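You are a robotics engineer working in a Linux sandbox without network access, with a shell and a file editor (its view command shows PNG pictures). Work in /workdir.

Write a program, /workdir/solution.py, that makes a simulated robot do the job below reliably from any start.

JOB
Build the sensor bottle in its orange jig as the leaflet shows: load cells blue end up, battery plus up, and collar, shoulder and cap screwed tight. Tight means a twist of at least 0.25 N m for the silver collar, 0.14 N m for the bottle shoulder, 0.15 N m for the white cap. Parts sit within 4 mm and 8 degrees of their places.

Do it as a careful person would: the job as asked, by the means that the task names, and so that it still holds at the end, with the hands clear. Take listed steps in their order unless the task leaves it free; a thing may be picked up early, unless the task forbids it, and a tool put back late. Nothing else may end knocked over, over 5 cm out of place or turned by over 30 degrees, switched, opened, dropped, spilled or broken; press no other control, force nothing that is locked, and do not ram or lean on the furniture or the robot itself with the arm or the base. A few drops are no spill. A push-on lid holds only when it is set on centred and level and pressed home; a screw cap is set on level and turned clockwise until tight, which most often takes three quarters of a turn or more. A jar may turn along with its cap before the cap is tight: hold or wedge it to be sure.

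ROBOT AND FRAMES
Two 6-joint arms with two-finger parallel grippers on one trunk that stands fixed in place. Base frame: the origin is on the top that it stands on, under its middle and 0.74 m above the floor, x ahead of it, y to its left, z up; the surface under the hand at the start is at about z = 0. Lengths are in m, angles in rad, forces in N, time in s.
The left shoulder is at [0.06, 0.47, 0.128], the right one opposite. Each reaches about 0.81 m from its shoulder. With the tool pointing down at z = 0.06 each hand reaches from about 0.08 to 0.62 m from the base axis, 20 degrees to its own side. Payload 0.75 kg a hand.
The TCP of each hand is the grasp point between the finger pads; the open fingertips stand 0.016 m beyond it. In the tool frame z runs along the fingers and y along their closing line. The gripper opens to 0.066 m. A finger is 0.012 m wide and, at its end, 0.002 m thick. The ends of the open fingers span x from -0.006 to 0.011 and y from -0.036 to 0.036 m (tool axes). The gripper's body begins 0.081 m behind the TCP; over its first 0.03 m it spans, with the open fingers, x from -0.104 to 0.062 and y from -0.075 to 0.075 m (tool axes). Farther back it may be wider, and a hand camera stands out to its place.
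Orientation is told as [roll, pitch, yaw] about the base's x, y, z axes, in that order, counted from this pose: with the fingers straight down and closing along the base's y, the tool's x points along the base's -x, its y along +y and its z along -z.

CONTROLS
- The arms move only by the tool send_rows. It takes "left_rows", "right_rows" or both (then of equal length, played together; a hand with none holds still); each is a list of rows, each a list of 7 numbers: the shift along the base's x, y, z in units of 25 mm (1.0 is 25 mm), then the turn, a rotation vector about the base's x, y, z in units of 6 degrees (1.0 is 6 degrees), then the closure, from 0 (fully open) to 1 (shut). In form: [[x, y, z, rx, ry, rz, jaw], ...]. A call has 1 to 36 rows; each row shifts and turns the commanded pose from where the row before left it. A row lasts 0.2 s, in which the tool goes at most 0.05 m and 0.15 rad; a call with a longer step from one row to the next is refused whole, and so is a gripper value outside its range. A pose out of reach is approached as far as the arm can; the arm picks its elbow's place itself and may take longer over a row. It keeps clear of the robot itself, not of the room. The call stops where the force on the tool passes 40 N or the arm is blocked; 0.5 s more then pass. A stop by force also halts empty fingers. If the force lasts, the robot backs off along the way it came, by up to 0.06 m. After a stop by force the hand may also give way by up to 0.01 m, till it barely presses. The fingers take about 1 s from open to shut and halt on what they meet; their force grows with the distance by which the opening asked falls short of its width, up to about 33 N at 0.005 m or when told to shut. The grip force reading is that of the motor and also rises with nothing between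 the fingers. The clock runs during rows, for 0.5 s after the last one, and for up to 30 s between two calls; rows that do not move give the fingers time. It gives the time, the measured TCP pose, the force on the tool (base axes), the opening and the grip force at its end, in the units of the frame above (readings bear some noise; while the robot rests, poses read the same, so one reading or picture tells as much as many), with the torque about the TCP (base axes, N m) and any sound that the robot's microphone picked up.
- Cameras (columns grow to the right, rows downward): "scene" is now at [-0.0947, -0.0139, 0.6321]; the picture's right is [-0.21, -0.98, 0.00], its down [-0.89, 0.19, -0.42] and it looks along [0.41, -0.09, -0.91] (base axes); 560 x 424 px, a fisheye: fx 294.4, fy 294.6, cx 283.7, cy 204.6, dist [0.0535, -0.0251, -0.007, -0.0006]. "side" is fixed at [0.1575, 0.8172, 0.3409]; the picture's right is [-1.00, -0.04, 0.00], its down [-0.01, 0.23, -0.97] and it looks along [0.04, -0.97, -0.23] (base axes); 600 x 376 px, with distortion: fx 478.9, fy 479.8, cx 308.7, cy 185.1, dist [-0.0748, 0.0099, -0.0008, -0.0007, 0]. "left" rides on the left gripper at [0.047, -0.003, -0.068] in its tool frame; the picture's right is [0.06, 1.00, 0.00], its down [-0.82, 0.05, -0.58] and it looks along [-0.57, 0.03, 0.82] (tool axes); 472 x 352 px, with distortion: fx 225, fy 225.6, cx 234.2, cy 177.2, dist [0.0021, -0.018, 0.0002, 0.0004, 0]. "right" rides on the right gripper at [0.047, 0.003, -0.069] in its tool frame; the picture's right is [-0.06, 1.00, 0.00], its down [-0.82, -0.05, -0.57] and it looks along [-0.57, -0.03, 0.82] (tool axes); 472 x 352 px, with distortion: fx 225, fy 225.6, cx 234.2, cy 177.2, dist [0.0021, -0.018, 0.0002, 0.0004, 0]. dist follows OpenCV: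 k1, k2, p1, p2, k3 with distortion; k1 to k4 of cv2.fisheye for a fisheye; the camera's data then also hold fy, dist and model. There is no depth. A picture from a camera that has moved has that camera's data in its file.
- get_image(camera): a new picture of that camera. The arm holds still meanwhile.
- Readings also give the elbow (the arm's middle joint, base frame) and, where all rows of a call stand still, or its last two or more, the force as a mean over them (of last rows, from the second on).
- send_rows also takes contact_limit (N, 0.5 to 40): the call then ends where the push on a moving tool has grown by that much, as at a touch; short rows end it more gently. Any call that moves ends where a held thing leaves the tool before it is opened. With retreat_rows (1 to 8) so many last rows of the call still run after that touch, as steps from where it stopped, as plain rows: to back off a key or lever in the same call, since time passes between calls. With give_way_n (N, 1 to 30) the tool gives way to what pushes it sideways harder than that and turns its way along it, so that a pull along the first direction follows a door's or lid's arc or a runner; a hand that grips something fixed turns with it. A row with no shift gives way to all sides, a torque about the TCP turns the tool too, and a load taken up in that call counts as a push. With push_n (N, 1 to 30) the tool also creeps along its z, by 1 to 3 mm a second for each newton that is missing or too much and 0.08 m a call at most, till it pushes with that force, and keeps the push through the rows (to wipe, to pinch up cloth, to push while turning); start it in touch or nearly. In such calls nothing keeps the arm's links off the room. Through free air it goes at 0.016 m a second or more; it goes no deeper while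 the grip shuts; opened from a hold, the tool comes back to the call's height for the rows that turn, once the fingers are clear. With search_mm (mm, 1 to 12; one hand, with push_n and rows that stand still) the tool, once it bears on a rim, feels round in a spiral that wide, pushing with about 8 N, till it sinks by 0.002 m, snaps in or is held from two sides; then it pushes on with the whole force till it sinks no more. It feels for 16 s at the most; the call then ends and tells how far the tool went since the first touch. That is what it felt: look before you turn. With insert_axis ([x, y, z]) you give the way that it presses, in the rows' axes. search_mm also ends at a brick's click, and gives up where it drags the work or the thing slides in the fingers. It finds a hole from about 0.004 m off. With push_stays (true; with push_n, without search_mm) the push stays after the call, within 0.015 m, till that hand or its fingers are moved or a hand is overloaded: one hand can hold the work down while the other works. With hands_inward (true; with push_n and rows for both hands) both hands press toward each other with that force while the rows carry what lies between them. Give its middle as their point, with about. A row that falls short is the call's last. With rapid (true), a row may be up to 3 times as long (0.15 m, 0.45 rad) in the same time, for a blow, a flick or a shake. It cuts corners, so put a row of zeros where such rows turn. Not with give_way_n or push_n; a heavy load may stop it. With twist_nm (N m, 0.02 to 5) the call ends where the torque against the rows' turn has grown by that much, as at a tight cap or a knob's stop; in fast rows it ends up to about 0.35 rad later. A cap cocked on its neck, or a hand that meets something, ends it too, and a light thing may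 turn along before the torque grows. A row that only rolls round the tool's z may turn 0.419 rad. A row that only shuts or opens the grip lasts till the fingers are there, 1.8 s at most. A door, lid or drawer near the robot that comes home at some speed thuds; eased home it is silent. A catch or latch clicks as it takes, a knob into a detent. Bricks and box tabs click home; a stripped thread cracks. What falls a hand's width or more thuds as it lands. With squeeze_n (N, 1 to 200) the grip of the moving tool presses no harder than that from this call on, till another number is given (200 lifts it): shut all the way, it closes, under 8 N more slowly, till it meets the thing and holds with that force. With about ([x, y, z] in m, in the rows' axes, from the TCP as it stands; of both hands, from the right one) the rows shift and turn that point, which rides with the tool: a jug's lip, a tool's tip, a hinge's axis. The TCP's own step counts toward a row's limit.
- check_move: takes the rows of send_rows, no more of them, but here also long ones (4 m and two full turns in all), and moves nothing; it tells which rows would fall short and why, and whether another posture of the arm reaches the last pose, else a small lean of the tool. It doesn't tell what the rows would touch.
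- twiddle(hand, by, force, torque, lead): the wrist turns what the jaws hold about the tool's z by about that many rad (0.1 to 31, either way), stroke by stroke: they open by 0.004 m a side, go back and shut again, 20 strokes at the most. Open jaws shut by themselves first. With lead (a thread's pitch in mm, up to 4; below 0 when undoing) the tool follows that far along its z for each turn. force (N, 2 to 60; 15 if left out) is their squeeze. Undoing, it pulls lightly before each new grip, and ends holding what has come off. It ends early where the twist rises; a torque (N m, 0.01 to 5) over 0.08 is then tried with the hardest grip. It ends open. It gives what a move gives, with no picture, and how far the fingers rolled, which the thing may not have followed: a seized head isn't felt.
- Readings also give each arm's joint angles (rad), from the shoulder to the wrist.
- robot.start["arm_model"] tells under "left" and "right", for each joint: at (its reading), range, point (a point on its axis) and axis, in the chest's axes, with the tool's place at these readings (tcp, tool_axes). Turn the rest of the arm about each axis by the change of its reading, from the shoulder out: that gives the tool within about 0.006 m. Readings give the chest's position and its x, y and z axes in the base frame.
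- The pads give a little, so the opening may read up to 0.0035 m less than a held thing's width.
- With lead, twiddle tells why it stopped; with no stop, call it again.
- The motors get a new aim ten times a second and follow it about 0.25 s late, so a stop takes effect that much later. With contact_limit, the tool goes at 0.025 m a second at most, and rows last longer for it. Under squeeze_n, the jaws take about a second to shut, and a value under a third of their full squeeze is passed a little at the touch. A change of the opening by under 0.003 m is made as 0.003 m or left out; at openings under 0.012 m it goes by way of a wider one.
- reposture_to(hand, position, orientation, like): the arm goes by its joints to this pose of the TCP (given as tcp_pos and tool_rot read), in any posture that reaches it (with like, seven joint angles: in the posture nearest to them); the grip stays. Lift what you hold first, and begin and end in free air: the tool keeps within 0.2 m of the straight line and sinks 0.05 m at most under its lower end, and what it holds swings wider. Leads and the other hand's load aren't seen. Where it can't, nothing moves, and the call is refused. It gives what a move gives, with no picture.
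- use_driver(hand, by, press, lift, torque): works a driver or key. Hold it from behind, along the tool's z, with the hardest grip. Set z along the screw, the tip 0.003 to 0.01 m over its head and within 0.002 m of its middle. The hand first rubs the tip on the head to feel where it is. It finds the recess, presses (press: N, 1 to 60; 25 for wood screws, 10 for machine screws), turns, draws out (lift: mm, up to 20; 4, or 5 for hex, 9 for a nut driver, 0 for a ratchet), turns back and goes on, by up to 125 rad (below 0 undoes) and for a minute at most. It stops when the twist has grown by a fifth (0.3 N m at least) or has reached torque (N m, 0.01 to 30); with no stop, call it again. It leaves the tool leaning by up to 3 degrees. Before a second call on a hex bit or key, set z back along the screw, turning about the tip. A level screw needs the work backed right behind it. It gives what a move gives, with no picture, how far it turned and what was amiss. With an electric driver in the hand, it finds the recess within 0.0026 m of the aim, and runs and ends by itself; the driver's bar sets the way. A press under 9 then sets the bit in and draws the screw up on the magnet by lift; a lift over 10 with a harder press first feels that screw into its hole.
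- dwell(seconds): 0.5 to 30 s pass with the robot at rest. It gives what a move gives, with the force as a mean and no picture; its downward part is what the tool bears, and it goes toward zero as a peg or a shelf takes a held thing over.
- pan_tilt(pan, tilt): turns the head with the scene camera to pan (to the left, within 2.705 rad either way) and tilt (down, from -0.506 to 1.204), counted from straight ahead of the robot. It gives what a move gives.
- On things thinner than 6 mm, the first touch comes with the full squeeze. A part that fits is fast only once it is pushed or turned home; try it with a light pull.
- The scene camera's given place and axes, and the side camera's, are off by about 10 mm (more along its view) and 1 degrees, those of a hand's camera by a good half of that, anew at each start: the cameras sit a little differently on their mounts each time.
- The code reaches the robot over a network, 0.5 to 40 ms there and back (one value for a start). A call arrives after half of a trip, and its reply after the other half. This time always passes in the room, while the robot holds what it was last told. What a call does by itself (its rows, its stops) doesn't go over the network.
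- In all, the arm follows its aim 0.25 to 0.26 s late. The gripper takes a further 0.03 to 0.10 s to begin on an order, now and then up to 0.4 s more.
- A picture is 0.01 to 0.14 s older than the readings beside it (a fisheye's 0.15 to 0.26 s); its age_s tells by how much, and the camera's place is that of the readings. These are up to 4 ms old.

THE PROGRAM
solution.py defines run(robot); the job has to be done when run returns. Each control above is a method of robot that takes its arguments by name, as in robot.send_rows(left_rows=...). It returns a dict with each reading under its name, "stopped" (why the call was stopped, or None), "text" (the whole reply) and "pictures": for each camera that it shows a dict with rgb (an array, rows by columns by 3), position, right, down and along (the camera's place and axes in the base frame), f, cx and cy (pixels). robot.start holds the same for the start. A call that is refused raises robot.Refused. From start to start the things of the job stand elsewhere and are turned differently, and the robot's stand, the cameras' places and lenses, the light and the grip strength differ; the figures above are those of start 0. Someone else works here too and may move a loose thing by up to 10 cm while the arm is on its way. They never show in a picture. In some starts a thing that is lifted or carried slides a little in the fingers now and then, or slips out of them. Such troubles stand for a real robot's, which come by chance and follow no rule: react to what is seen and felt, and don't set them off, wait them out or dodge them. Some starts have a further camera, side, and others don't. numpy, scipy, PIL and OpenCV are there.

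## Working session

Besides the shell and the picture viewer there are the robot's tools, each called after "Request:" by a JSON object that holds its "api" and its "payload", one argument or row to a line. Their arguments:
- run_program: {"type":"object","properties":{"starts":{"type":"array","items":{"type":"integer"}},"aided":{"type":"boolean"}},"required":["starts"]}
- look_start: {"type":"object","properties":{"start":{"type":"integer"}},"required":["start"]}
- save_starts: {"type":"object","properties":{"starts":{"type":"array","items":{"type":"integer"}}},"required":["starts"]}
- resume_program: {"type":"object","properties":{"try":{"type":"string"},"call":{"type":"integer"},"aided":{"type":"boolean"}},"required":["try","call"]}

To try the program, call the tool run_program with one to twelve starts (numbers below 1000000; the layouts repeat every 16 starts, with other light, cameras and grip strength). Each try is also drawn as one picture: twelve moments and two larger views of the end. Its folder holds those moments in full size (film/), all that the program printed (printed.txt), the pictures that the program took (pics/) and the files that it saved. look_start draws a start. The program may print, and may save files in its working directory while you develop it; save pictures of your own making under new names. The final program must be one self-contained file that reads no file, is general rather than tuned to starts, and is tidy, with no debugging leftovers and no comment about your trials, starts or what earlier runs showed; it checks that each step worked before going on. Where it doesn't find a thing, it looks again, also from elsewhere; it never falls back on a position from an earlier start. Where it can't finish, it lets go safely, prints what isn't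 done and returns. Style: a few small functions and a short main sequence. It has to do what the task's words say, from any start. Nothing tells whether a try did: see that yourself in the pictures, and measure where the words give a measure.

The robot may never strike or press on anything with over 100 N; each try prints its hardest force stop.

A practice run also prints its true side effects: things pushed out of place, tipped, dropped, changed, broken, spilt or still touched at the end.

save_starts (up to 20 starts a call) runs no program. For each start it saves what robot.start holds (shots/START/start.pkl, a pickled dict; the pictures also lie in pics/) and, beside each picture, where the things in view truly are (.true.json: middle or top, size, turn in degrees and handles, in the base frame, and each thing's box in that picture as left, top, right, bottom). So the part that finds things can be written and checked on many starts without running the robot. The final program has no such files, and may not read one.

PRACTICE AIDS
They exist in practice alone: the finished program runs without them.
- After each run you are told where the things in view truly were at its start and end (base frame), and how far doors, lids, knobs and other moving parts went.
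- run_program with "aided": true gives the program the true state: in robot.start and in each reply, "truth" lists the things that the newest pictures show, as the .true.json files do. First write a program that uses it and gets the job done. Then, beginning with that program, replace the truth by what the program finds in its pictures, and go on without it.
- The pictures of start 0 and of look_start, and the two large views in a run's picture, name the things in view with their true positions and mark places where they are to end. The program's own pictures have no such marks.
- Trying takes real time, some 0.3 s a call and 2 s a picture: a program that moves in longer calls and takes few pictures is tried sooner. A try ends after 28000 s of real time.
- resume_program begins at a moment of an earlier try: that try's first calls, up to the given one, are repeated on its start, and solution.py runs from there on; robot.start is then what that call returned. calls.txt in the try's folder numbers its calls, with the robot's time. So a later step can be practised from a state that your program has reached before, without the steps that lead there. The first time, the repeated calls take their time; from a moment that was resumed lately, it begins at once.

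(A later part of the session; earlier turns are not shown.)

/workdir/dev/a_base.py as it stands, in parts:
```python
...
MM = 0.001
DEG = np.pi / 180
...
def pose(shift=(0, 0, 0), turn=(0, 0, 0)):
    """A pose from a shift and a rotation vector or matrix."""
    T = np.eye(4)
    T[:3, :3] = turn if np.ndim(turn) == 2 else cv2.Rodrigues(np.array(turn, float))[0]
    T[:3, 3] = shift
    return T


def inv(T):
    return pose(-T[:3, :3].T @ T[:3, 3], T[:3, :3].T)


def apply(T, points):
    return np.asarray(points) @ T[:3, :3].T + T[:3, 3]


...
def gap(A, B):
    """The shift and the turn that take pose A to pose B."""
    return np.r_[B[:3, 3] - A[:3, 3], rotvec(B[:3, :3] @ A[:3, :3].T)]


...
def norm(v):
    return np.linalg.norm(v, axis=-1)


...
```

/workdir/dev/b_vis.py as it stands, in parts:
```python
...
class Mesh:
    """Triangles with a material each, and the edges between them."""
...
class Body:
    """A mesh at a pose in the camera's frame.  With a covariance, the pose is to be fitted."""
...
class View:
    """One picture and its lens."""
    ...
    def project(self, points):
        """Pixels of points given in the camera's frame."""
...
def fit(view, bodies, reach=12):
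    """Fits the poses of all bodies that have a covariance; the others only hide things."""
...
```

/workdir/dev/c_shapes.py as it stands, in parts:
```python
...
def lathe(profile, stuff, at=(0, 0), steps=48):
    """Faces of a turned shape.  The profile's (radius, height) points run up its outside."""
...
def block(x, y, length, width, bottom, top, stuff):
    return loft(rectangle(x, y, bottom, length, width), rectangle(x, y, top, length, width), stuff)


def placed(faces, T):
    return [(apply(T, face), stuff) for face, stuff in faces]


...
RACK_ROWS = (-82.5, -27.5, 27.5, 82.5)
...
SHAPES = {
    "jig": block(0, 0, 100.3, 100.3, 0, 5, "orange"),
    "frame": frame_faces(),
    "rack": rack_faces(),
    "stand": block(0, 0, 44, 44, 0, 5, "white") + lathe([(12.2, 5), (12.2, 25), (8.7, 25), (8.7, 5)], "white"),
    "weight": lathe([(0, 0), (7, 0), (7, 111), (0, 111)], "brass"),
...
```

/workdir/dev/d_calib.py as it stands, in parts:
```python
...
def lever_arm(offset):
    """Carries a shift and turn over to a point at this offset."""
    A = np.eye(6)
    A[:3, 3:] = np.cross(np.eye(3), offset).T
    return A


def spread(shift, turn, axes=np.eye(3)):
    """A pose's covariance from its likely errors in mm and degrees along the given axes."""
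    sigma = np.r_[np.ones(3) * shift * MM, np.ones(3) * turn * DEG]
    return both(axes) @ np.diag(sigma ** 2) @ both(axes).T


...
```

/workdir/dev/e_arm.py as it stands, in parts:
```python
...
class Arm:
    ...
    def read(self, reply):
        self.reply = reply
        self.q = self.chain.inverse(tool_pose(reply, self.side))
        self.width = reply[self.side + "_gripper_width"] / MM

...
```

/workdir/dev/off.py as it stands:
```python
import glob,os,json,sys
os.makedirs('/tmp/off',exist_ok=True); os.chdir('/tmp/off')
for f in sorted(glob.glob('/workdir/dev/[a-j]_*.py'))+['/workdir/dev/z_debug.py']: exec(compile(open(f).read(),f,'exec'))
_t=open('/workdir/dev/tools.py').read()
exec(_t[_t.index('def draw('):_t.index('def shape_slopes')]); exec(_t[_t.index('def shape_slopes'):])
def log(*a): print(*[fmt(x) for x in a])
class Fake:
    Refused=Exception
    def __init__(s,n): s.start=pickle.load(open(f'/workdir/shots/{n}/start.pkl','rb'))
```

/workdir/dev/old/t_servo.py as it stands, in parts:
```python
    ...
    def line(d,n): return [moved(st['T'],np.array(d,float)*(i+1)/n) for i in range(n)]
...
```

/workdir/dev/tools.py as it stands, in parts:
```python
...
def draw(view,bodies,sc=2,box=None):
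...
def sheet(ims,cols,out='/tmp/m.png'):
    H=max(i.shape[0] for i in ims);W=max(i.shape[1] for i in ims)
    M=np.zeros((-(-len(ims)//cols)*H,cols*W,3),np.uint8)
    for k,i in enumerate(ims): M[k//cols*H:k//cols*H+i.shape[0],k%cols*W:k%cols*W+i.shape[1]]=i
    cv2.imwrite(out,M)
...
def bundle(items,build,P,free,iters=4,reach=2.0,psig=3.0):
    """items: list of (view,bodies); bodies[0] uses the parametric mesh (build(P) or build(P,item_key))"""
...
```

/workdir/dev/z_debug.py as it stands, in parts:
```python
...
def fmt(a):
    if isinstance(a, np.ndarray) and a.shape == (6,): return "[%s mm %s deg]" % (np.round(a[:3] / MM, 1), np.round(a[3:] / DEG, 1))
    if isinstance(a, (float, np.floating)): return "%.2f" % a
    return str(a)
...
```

View /workdir/runs/039_start2/film.png

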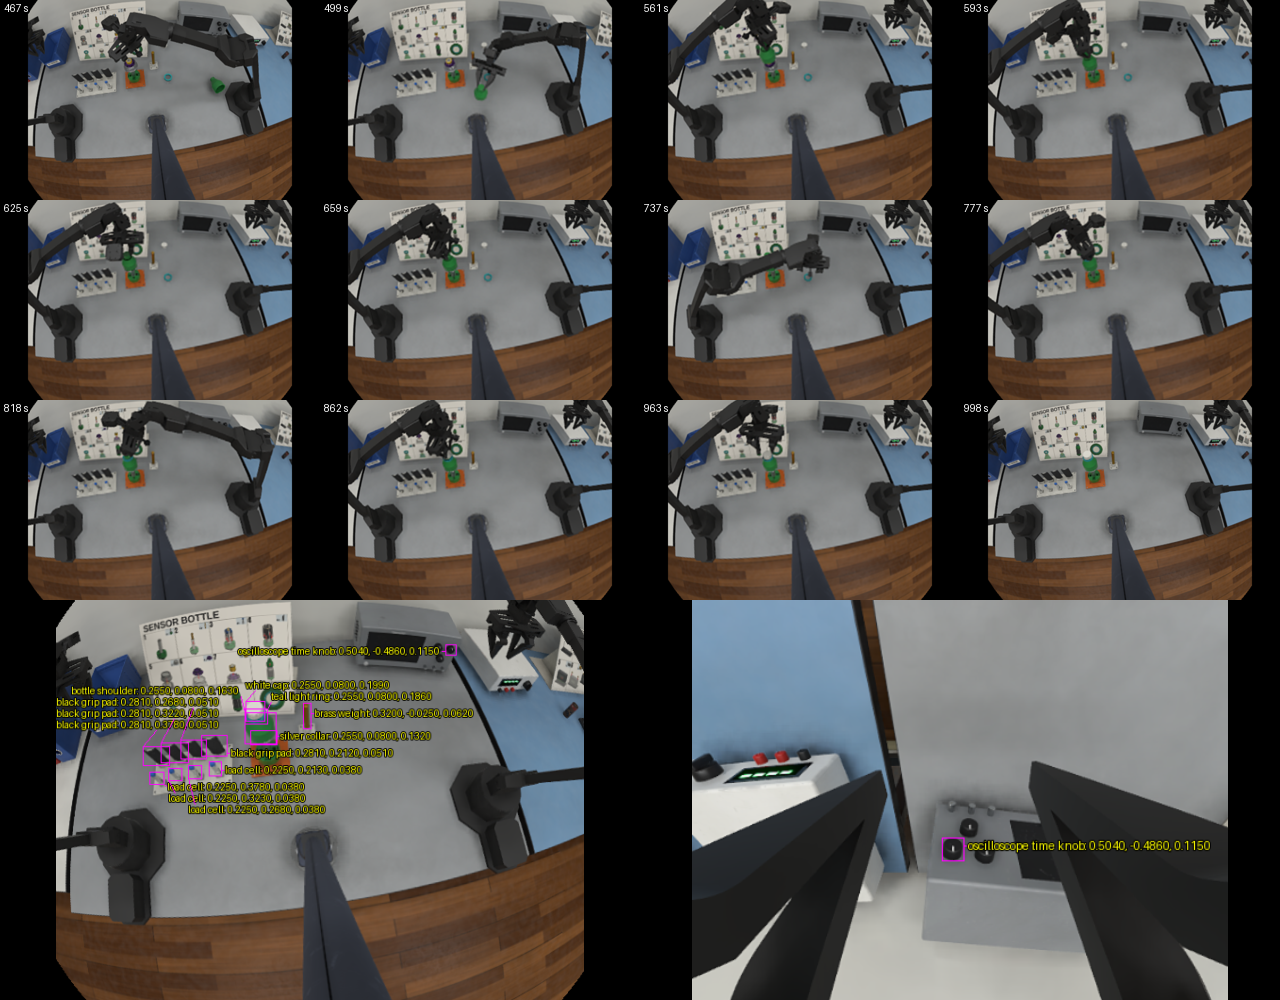

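```bash
cd /workdir; cat dev/t7.py; cat dev/mont.py; python - <<'E'
import pickle, numpy as np, cv2
ims=[]
for n in (17,18,19,22,23,26,30,31):
    st,L=pickle.load(open(f'runs/033_start{n}/survey.pkl','rb'))
    ims.append(L[1][0]['rgb'][...,::-1])
    if n==17: print({k:(v if k!='rgb' else v.shape) for k,v in L[1][0].items()}); print([t['name'] for t in (L[1][1]['things'] if isinstance(L[1][1],dict) else L[1][1])])
    print(n, ims[-1].shape, st['chest position'], st.get('head pan, tilt'))
H=max(i.shape[0] for i in ims); W=max(i.shape[1] for i in ims)
ims=[np.pad(i,((0,H-i.shape[0]),(0,W-i.shape[1]),(0,0))) for i in ims]
cv2.imwrite('/tmp/m.png',np.vstack([np.hstack(ims[:3]),np.hstack(ims[3:6]),np.hstack(ims[6:]+[ims[0]*0])]))
E
```

```text
def run(robot):
    robot = Spy(robot)
    bench = Bench(robot)
    for arm in bench.arms:
        arm.follow([np.r_[arm.q[0], PARKED[1:]], PARKED])
    out = []
    for pan, tilt in ((None, None), (-0.5, 1.2)):
        if pan is not None: robot.pan_tilt(pan=pan, tilt=tilt)
        r = robot.get_image(camera="scene")
        out.append((r["pictures"]["scene"], r.get("truth")))
    pickle.dump((robot.start, out), open("survey.pkl", "wb"))
import sys,cv2,numpy as np
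# usage: mont.py out cols scale rot files...
out,cols,sc,rot=sys.argv[1],int(sys.argv[2]),float(sys.argv[3]),int(sys.argv[4])
ims=[]
for f in sys.argv[5:]:
    im=cv2.imread(f)
    if rot: im=im[::-1,::-1].copy()
    im=cv2.resize(im,None,fx=sc,fy=sc,interpolation=cv2.INTER_CUBIC if sc>1 else cv2.INTER_AREA)
    cv2.putText(im,f.split('/')[-1][:-4],(4,14),0,0.45,(0,255,255),1)
    ims.append(im)
H=max(i.shape[0] for i in ims);W=max(i.shape[1] for i in ims)
rows=-(-len(ims)//cols)
M=np.zeros((rows*H,cols*W,3),np.uint8)
for k,i in enumerate(ims): M[k//cols*H:k//cols*H+i.shape[0],k%cols*W:k%cols*W+i.shape[1]]=i
cv2.imwrite(out,M)
{'position': array([-0.1059, -0.0294,  0.6283]), 'right': array([-0.4783, -0.8782,  0.    ]), 'down': array([-0.8177,  0.4454, -0.3648]), 'along': array([ 0.3204, -0.1745, -0.9311]), 'f': 294.4, 'cx': 283.7, 'cy': 204.6, 'fy': 294.6, 'dist': array([ 0.0535, -0.0251, -0.007 , -0.0006]), 'model': 'fisheye', 'age_s': 0.249, 'rgb': (424, 560, 3)}
['load cell', 'black grip pad', 'load cell', 'black grip pad', 'load cell', 'black grip pad', 'load cell', 'black grip pad', 'brass weight', 'purple sensor board', 'yellow battery', 'teal light ring', 'silver collar', 'bottle shoulder', 'white cap', 'oscilloscope scale knob']
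17 (424, 560, 3) [0.0, 0.0, 0.1279] [-0.016, 0.836]
18 (424, 560, 3) [-0.0, 0.0002, 0.1281] [-0.188, 1.009]
19 (424, 560, 3) [0.0001, 0.0001, 0.1279] [-0.415, 0.902]
22 (424, 560, 3) [-0.0, -0.0003, 0.128] [-0.442, 1.178]
23 (424, 560, 3) [0.0002, 0.0001, 0.1279] [-0.127, 0.764]
26 (424, 560, 3) [0.0001, -0.0001, 0.128] [0.164, 1.201]
30 (424, 560, 3) [-0.0, 0.0, 0.1281] [-0.206, 1.201]
31 (424, 560, 3) [0.0, 0.0001, 0.1281] [-0.398, 0.965]
```

View /tmp/m.png

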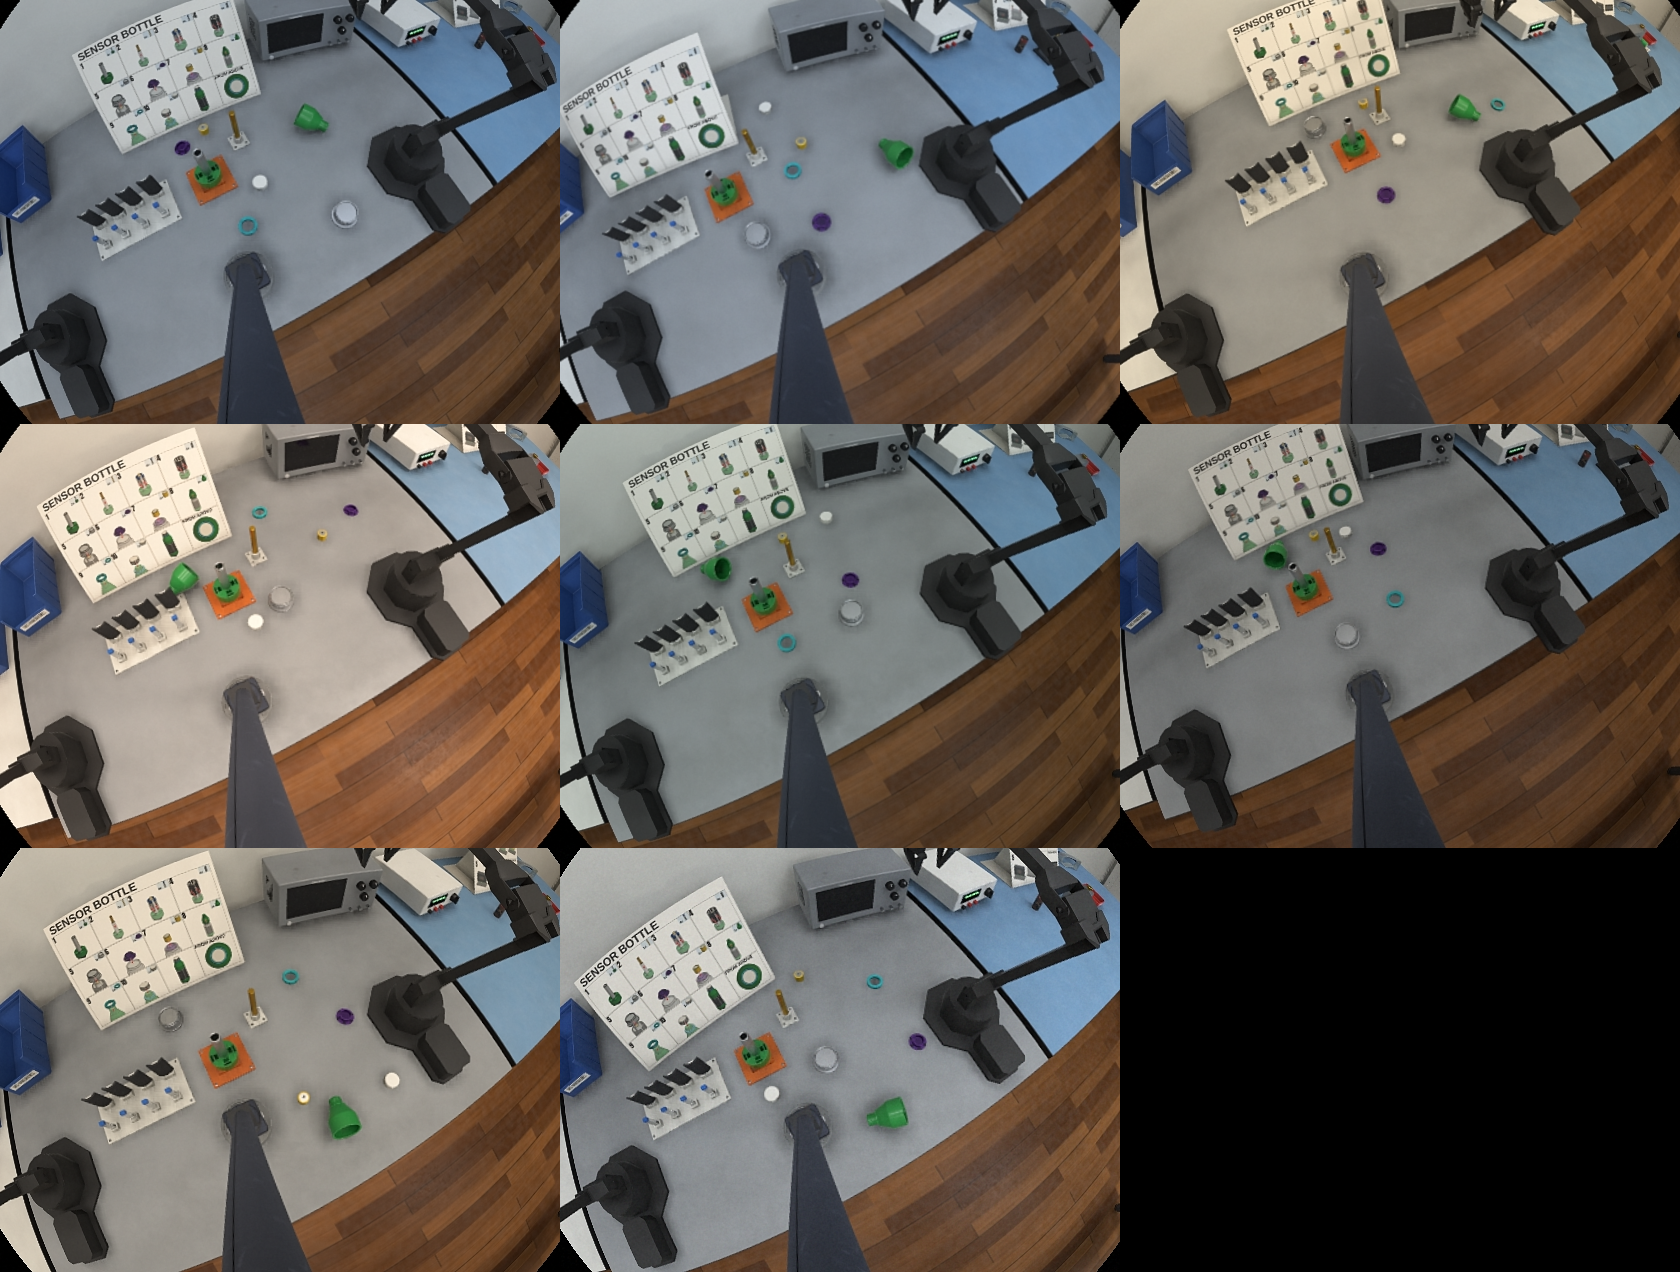

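```bash
cd /workdir; cat dev/tools.py | head -80; python - <<'E'
import pickle, numpy as np, cv2
ims=[]
for n in (22,30):
    st,L=pickle.load(open(f'runs/033_start{n}/survey.pkl','rb'))
    im=L[1][0]['rgb'][...,::-1]
    g=lambda a: cv2.resize((255*(a/255.)**0.6).astype(np.uint8),None,fx=3.5,fy=3.5,interpolation=cv2.INTER_CUBIC)
    ims.append(np.hstack([g(im[274:424,0:130]),g(im[100:250,350:490]),g(im[200:350,190:310])]))
cv2.imwrite('/tmp/m.png',np.vstack(ims))
print(st['arm_model']['left']['point'],st['arm_model']['right']['point'])
E
```

```text
import pickle,sys,os,json
for f in ('a_base','b_vis','c_shapes','d_calib'): exec(open(f'/workdir/dev/{f}.py').read())
np.set_printoptions(precision=2,suppress=True,linewidth=170)
def cov(t,r): return np.diag(np.r_[np.ones(3)*t*MM,np.ones(3)*r*DEG]**2)
def draw(view,bodies,sc=2,box=None):
    im=np.clip(255*(np.clip(view.rgb,0,255)/255)**0.8,0,255).astype(np.uint8)[...,::-1]
    x0,y0,x1,y1=box or (0,0,im.shape[1],im.shape[0])
    im=cv2.resize(im[y0:y1,x0:x1],None,fx=sc,fy=sc,interpolation=cv2.INTER_CUBIC)
    for k,(b,e) in enumerate(zip(bodies,outline(view,bodies))):
        if e is None or not len(e[0]): continue
        for u in view.project(apply(b.T,e[0])):
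            u=(u-[x0,y0]+.5)*sc-.5
            cv2.circle(im,(int(round(u[0])),int(round(u[1]))),1 if sc>2 else 0,[(0,255,255),(255,0,255),(255,255,0),(0,0,255)][k%4],-1)
    return im
def sheet(ims,cols,out='/tmp/m.png'):
    H=max(i.shape[0] for i in ims);W=max(i.shape[1] for i in ims)
    M=np.zeros((-(-len(ims)//cols)*H,cols*W,3),np.uint8)
    for k,i in enumerate(ims): M[k//cols*H:k//cols*H+i.shape[0],k%cols*W:k%cols*W+i.shape[1]]=i
    cv2.imwrite(out,M)
def loadpic(path):
    p=json.load(open(path[:-4]+'.json')); p['rgb']=cv2.imread(path)[...,::-1].copy(); return p
def shape_slopes(view,body,edges,meshes,eps):
    """d(normal offset)/d(param) for each sample"""
    pts,along,sides=edges; m=body.mesh
    V=m.corners.reshape(-1,3)
    from scipy.spatial import cKDTree
    idx=cKDTree(V).query(m.edges.reshape(-1,3))[1].reshape(-1,2)
    A,B=m.edges[:,0],m.edges[:,1]; L=B-A
    t=np.clip((pts@L.T-np.sum(A*L,1))/np.sum(L*L,1),0,1)
    d2=np.sum(pts**2,1)[:,None]-2*pts@A.T+np.sum(A*A,1)-2*t*(pts@L.T-np.sum(A*L,1))+t*t*np.sum(L*L,1)
    e=d2.argmin(1); t=t[np.arange(len(e)),e][:,None]
    seen,px,n=edge_normals(view,body.T,pts,along)
    out=[]
    for m2 in meshes:
        D=m2.corners.reshape(-1,3)-V
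        d=D[idx[e,0]]*(1-t)+D[idx[e,1]]*t
        out.append(np.sum((view.project(apply(body.T,pts+d))-px)*n,1)/eps)
    return np.array(out).T
def bundle(items,build,P,free,iters=4,reach=2.0,psig=3.0):
    """items: list of (view,bodies); bodies[0] uses the parametric mesh (build(P) or build(P,item_key))"""
    for it in range(iters):
        cache={}
        H=np.eye(len(free))/psig**2; g=np.zeros(len(free)); res=[]
        for item in items:
            view,bodies=item[:2]; key=item[2:]
            if key not in cache: cache[key]=(Mesh(build(P,*key)),[Mesh(build({**P,k:P[k]+0.05},*key)) for k in free])
            mesh,ms=cache[key]
            b=bodies[0]; b.mesh=mesh
            e=outline(view,bodies)[0]
            if len(e[0])<12: continue
            for w in (reach+1,reach,reach): refine(view,b,e,w)
            seen,px,n=edge_normals(view,b.T,e[0],e[1])
            f,w=nearest_edges(view,px,n,e[2],reach)
            w=w*np.clip(1-(f/reach)**2,0,1)**2
            Jp=pose_slopes(view,b.T,seen,px,n); Js=shape_slopes(view,b,e,ms,0.05)
            S=np.linalg.inv(b.cov)
            A=np.linalg.inv(Jp.T*w@Jp+S); B=Js.T*w@Jp
            H+=Js.T*w@Js-B@A@B.T; g+=Js.T@(w*f)-B@A@(Jp.T@(w*f)+S@gap(b.T,b.prior))
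            res.append(np.sqrt(np.sum(w*f*f)/w.sum()))
        d=np.linalg.solve(H,g); sd=np.sqrt(np.diag(np.linalg.inv(H)))
        for k,x in zip(free,d): P[k]+=x
        print('rms %.3f'%np.mean(res),' '.join('%s=%.2f'%(k,P[k]) for k in free),flush=True)
    print('sd',' '.join('%s=%.2f'%(k,s) for k,s in zip(free,sd)))
    return P
def plot(series,W=520,H=260,title=''):
    """series: list of (x,y)"""
    im=np.full((H,W,3),255,np.uint8); xs=np.concatenate([np.asarray(s[0],float) for s in series]); ys=np.concatenate([np.asarray(s[1],float) for s in series])
    x0,x1,y0,y1=xs.min(),xs.max()+1e-9,ys.min(),ys.max()+1e-9
    f=lambda x,y:(int(40+(x-x0)/(x1-x0)*(W-50)),int(H-20-(y-y0)/(y1-y0)*(H-40)))
    for y in np.linspace(y0,y1,5): cv2.line(im,f(x0,y),f(x1,y),(220,220,220)); cv2.putText(im,'%.3g'%y,(0,f(x0,y)[1]+4),0,.35,(0,0,0))
    for x in np.linspace(x0,x1,5): cv2.putText(im,'%.3g'%x,(f(x,y0)[0]-12,H-5),0,.35,(0,0,0))
    for k,(x,y) in enumerate(series):
        c=[(200,0,0),(0,0,220),(0,150,0),(0,140,220),(160,0,160),(0,0,0)][k%6]; P=[f(a,b) for a,b in zip(x,y)]
        for a,b in zip(P,P[1:]): cv2.line(im,a,b,c,1,cv2.LINE_AA)
        for a in P: cv2.circle(im,a,2,c,-1)
    cv2.putText(im,title,(45,12),0,.45,(0,0,0)); return im
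[[0.06, 0.47, -0.048], [0.06, 0.47, 0.0], [0.06, 0.47, 0.0], [0.0637, 0.4683, 0.3059], [0.2452, 0.3844, 0.3076], [0.336, 0.3424, 0.3085], [0.334, 0.3433, 0.2038]] [[0.06, -0.47, -0.048], [0.06, -0.47, 0.0], [0.06, -0.47, 0.0], [0.1884, -0.2846, 0.2066], [0.2959, -0.1293, 0.2724], [0.3497, -0.0517, 0.3053], [0.3481, -0.0536, 0.2006]]
```

View /tmp/m.png

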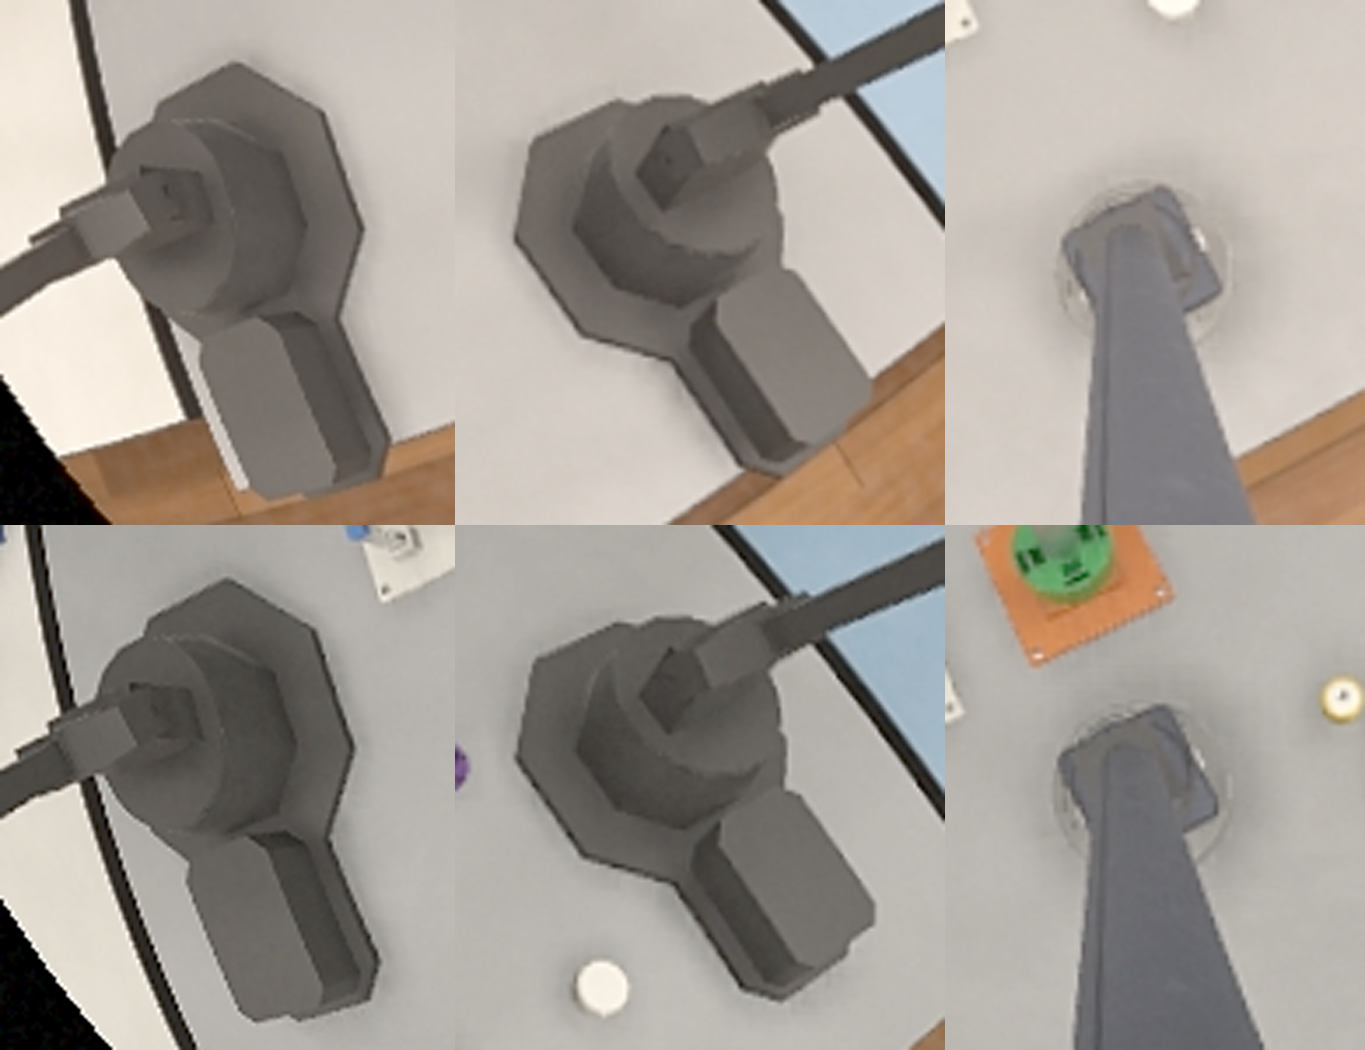

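```bash
cd /workdir; cat > /tmp/feet.py <<'E'
exec(open('/workdir/dev/off.py').read())
data={}
for n in (17,18,19,22,23,26,30,31):
    st,L=pickle.load(open(f'/workdir/runs/033_start{n}/survey.pkl','rb'))
    for k,(pic,T) in enumerate(L):
        T=T['things'] if isinstance(T,dict) else T
        if k==1: data[n]=(st,pic,T)
def tr(T,w): return [t for t in T if w in t['name']][0]
def station(n):
    T=data[n][2]; j=np.array(tr(T,'weight')['centre'][:2])*1000-[65,-105]
    P=lambda x,y: pose([x,y,0])
    f=placed(SHAPES['jig']+SHAPES['frame'],P(*j))+placed(SHAPES['rack'],P(j[0],j[1]+215))+placed(SHAPES['stand'],P(j[0]+65,j[1]-105))
    for k in ('ring','board','cap'):
        f+=placed(SHAPES[k],P(*np.array(tr(T,k)['centre'][:2])*1000))
    for y in RACK_ROWS:
        f+=placed(SHAPES['pad'],pose([j[0]+30,j[1]+215+y,6],Z*np.pi))+placed(SHAPES['cell'],pose([j[0]-30,j[1]+215+y,6]))
    return f
if __name__=='__main__':
  ims=[]
  for n in (22,30,17,18):
    v=View(data[n][1]); A=lever_arm(inv(v.T)[:3,3])
    b=Body(Mesh(station(n)),inv(v.T),A@spread(12,1.2)@A.T); fit(v,[b],15); fit(v,[b],4)
    print(n,b.match,b.count,fmt(gap(v.T,inv(b.T))))
    C=inv(b.T)
    # rectified plan at z=0.008
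    g=np.mgrid[250:-200:-1,650:-650:-1].transpose(1,2,0)*MM
    for z in (0.008,):
        px=v.project(apply(b.T,np.dstack([g,np.full(g.shape[:2],z)]))).astype(np.float32)
        im=cv2.remap(v.rgb,px,None,cv2.INTER_CUBIC); im=(255*(np.clip(im,0,255)/255)**0.6).astype(np.uint8)[...,::-1].copy()
        for x in range(-150,250,50): cv2.line(im,(0,250-x),(1300,250-x),(0,255,255) if x else (0,0,255))
        for y in (-570,-520,-470,-420,-370,0,370,420,470,520,570): cv2.line(im,(650-y,0),(650-y,450),(0,255,255) if abs(y)!=470 else (0,0,255))
        ims.append(im)
  sheet(ims[:2],1)
E
python /tmp/feet.py
```

```text
22 0.750465549348231 653 [[ 7.2  0.2 -3.2] mm [-0.1  0.2  0.3] deg]
30 0.7363796133567663 703 [[  6.2   4.3 -10.5] mm [-0.5  0.2  0.5] deg]
17 0.7871559633027523 705 [[ 5.2  1.4 -1. ] mm [ 0.4  0.1 -0.4] deg]
18 0.7248576850094877 616 [[-0.8  0.2  6.6] mm [-0.5  0.6 -0.7] deg]
```

View /tmp/m.png

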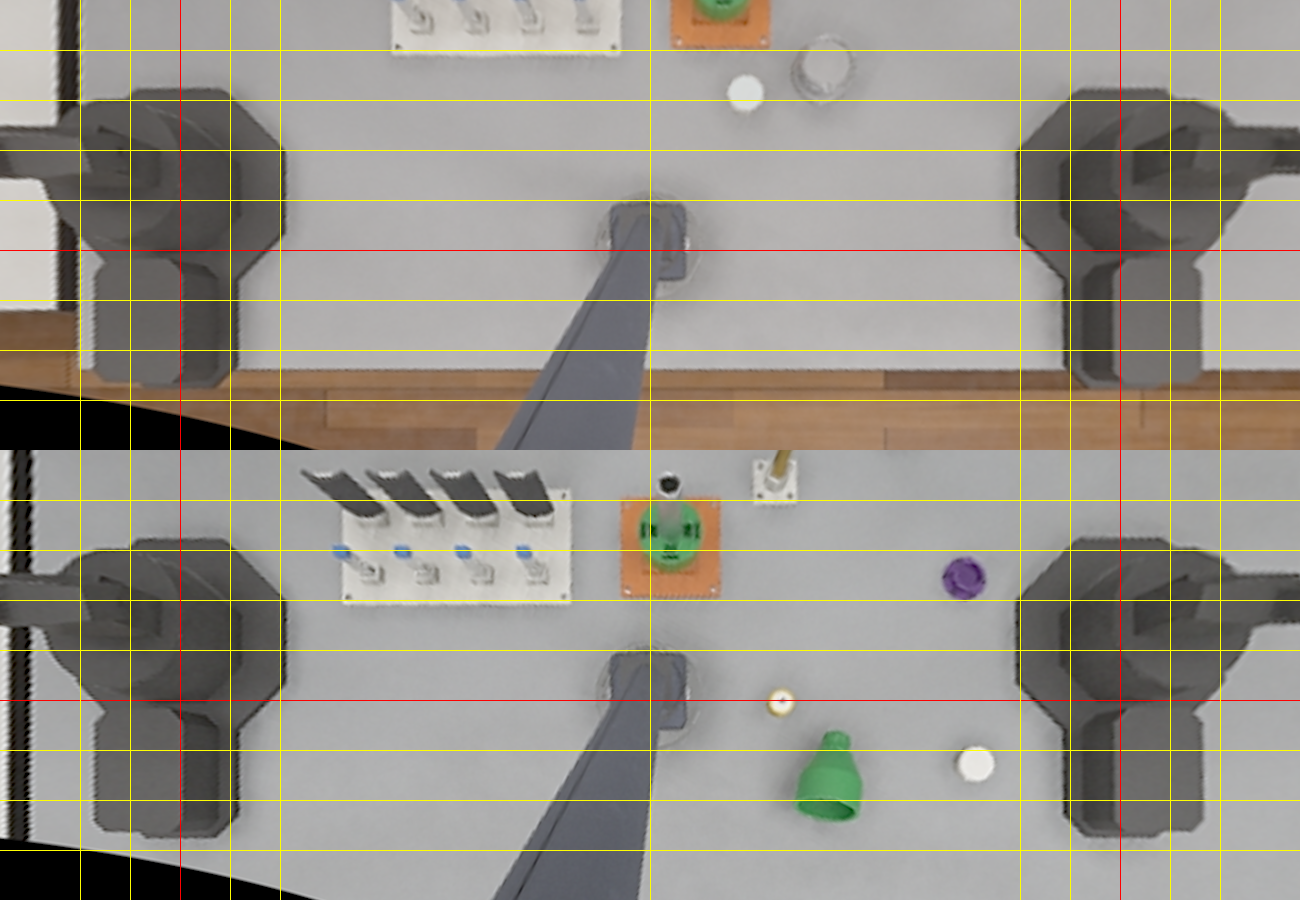

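```bash
cd /workdir; cat > /tmp/feet2.py <<'E'
__name__='x'; exec(open('/tmp/feet.py').read())
def foot(P):
    c=1/np.cos(22.5*DEG)
    f=placed(lathe([(P['a']*c,0),(P['a']*c,P['t']),(0,P['t'])],'black',steps=8),pose(turn=Z*22.5*DEG))
    f+=block(-P['L']/2-40,0,P['L']-80+1e-3,P['w'],0,P['t']+0.01,'black') if 0 else block(-(P['L']+80)/2,0,P['L']-80,P['w'],0,P['t']+0.01,'black')
    f+=block(-P['bx'],0,P['bl'],P['bw'],P['t'],P['bh'],'black')
    f+=lathe([(P['r'],P['t']),(P['r'],P['h']),(0,P['h'])],'black',steps=24)
    return f
def feet(P): return [x for s in (1,-1) for x in placed(foot(P),pose([60,470*s,0]))]
P=dict(a=102,t=8,L=195,w=110,bx=128,bl=112,bw=86,bh=45,r=60,h=85)
items=[]
for n in data:
    v=View(data[n][1]); A=lever_arm(inv(v.T)[:3,3])
    b=Body(Mesh(station(n)),inv(v.T),A@spread(12,1.2)@A.T); fit(v,[b],15); fit(v,[b],4)
    items.append((v,[b],n))
build=lambda P,n: feet(P)+station(n)
for reach in (4,2.5,1.5): bundle(items,build,P,list(P),3,reach,10)
sheet([draw(v,b,2) for v,b,n in items[:1]],1)
for v,(b,),n in items:
    A=lever_arm(inv(v.T)[:3,3])
    f=Body(Mesh(feet(P)),inv(v.T),A@spread(8,0.8)@A.T); fit(v,[f],15); fit(v,[f],4)
    pts=np.array([[.25,0,0],[.25,.3,0],[.45,-.1,0],[.3,-.5,0],[-.05,-.2,0]])
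    def err(T):
        r=apply(b.T,pts); C=inv(T); d=r@C[:3,:3].T; return norm(C[:3,3]-d*C[2,3]/d[:,2:]-pts)/MM
    print(n,'%.2f'%f.match,f.count,err(inv(v.T)),err(f.T))
E
python /tmp/feet2.py
```

```text
rms 0.823 a=102.02 t=7.72 L=196.40 w=108.99 bx=130.64 bl=112.94 bw=80.07 bh=54.50 r=62.09 h=82.54
rms 0.724 a=102.21 t=6.97 L=197.13 w=109.40 bx=131.94 bl=112.43 bw=79.93 bh=54.74 r=62.58 h=81.95
rms 0.724 a=102.61 t=5.70 L=197.45 w=110.07 bx=132.34 bl=112.09 bw=79.80 bh=54.23 r=62.58 h=81.57
sd a=0.10 t=0.25 L=0.26 w=0.46 bx=0.23 bl=0.42 bw=0.30 bh=0.36 r=0.13 h=0.31
rms 0.534 a=103.03 t=4.31 L=197.09 w=112.04 bx=132.37 bl=112.30 bw=80.36 bh=52.28 r=62.48 h=80.01
rms 0.521 a=103.30 t=3.28 L=196.96 w=113.62 bx=132.25 bl=112.27 bw=80.42 bh=51.31 r=62.41 h=79.35
rms 0.516 a=103.35 t=3.01 L=196.94 w=113.98 bx=132.25 bl=112.33 bw=80.40 bh=51.09 r=62.39 h=79.21
sd a=0.11 t=0.25 L=0.28 w=0.47 bx=0.24 bl=0.44 bw=0.31 bh=0.37 r=0.13 h=0.32
rms 0.392 a=103.45 t=2.59 L=196.89 w=114.85 bx=132.31 bl=112.60 bw=80.85 bh=50.32 r=62.29 h=78.67
rms 0.388 a=103.50 t=2.39 L=196.86 w=115.21 bx=132.28 bl=112.79 bw=80.92 bh=50.03 r=62.21 h=78.57
rms 0.387 a=103.53 t=2.31 L=196.85 w=115.34 bx=132.24 bl=112.90 bw=80.91 bh=49.92 r=62.20 h=78.47
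sd a=0.11 t=0.27 L=0.29 w=0.49 bx=0.26 bl=0.49 bw=0.32 bh=0.40 r=0.14 h=0.34
17 0.80 519 [4.6 6.9 4.8 9.4 9. ] [1.3 1.6 2.9 2.1 0.4]
18 0.78 448 [11.7 11.4 13.6 15.7 10.8] [0.9 1.2 2.2 1.5 0.2]
19 0.75 483 [ 9.8  7.6 18.4 25.5  8. ] [1.7 2.2 4.5 3.8 0.3]
22 0.81 497 [2.9 2.7 4.  8.2 7.3] [0.7 1.  1.6 1.1 0.2]
23 0.81 515 [11.4 10.3 16.7 19.9  8.9] [0.9 1.3 2.3 1.6 0.2]
26 0.78 501 [13.1 19.3 11.2  8.4 12.8] [0.8 1.1 2.1 1.6 0.1]
30 0.87 542 [3.6 9.4 6.2 9.4 6. ] [1.1 1.4 2.5 1.9 0.2]
31 0.86 514 [17.4 21.3 25.9 19.9  7.4] [1.4 1.9 3.6 2.8 0.1]
```

View /tmp/m.png

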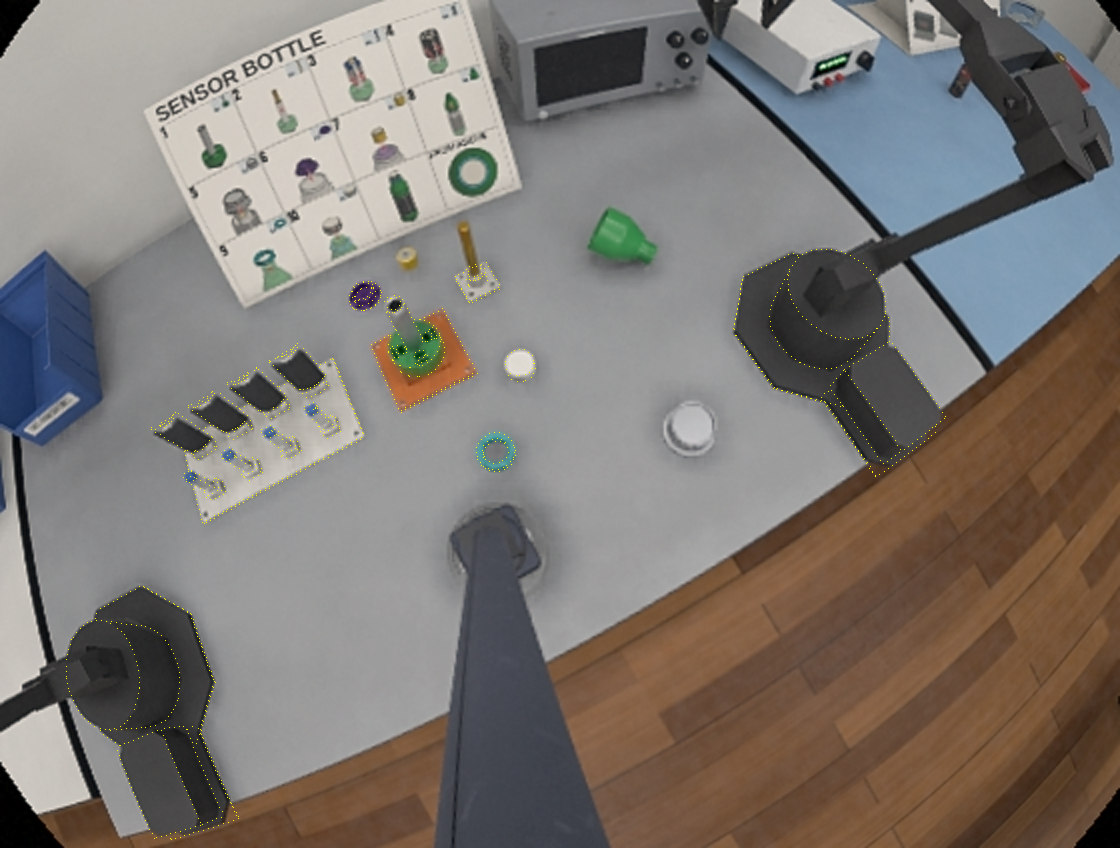

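```bash
cd /workdir; cat > /tmp/scope.py <<'E'
__name__='x'; exec(open('/tmp/feet.py').read())
ims=[]
for n in (30,31):
    v=View(data[n][1]); A=lever_arm(inv(v.T)[:3,3])
    b=Body(Mesh(station(n)),inv(v.T),A@spread(12,1.2)@A.T); fit(v,[b],15); fit(v,[b],4)
    T=data[n][2]; j=np.array(tr(T,'weight')['centre'][:2])-[.065,-.105]
    print(j,[(t['name'],np.round(np.array(t['centre'])-np.r_[j,0],3).tolist(),t.get('size')) for t in T if 'oscil' in t['name']])
    def plane(f,H,W):
        r,c=np.mgrid[0:H,0:W]; px=v.project(apply(b.T,f(r,c)*MM+np.r_[j,0])).astype(np.float32)
        im=cv2.remap(v.rgb,px,None,cv2.INTER_CUBIC); im=(255*(np.clip(im,0,255)/255)**0.7).astype(np.uint8)[...,::-1].copy()
        im[::50]=(0,200,200); im[:,::50]=(0,200,200); return im
    ims.append(plane(lambda r,c:np.dstack([260+0*r,-200-c,250-r]),300,500))
    ims.append(plane(lambda r,c:np.dstack([500-r,700-c,0*r]),500,1400)[:,:])
a=np.hstack([ims[0],ims[2],np.zeros((300,400,3),np.uint8)])
cv2.imwrite('/tmp/m.png',np.vstack([a,ims[1],ims[3]]))
E
python /tmp/scope.py
```

```text
[ 0.2 -0. ] [('oscilloscope scale knob', [0.254, -0.525, 0.115], None)]
[0.2 0. ] [('oscilloscope scale knob', [0.254, -0.525, 0.115], None)]
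```

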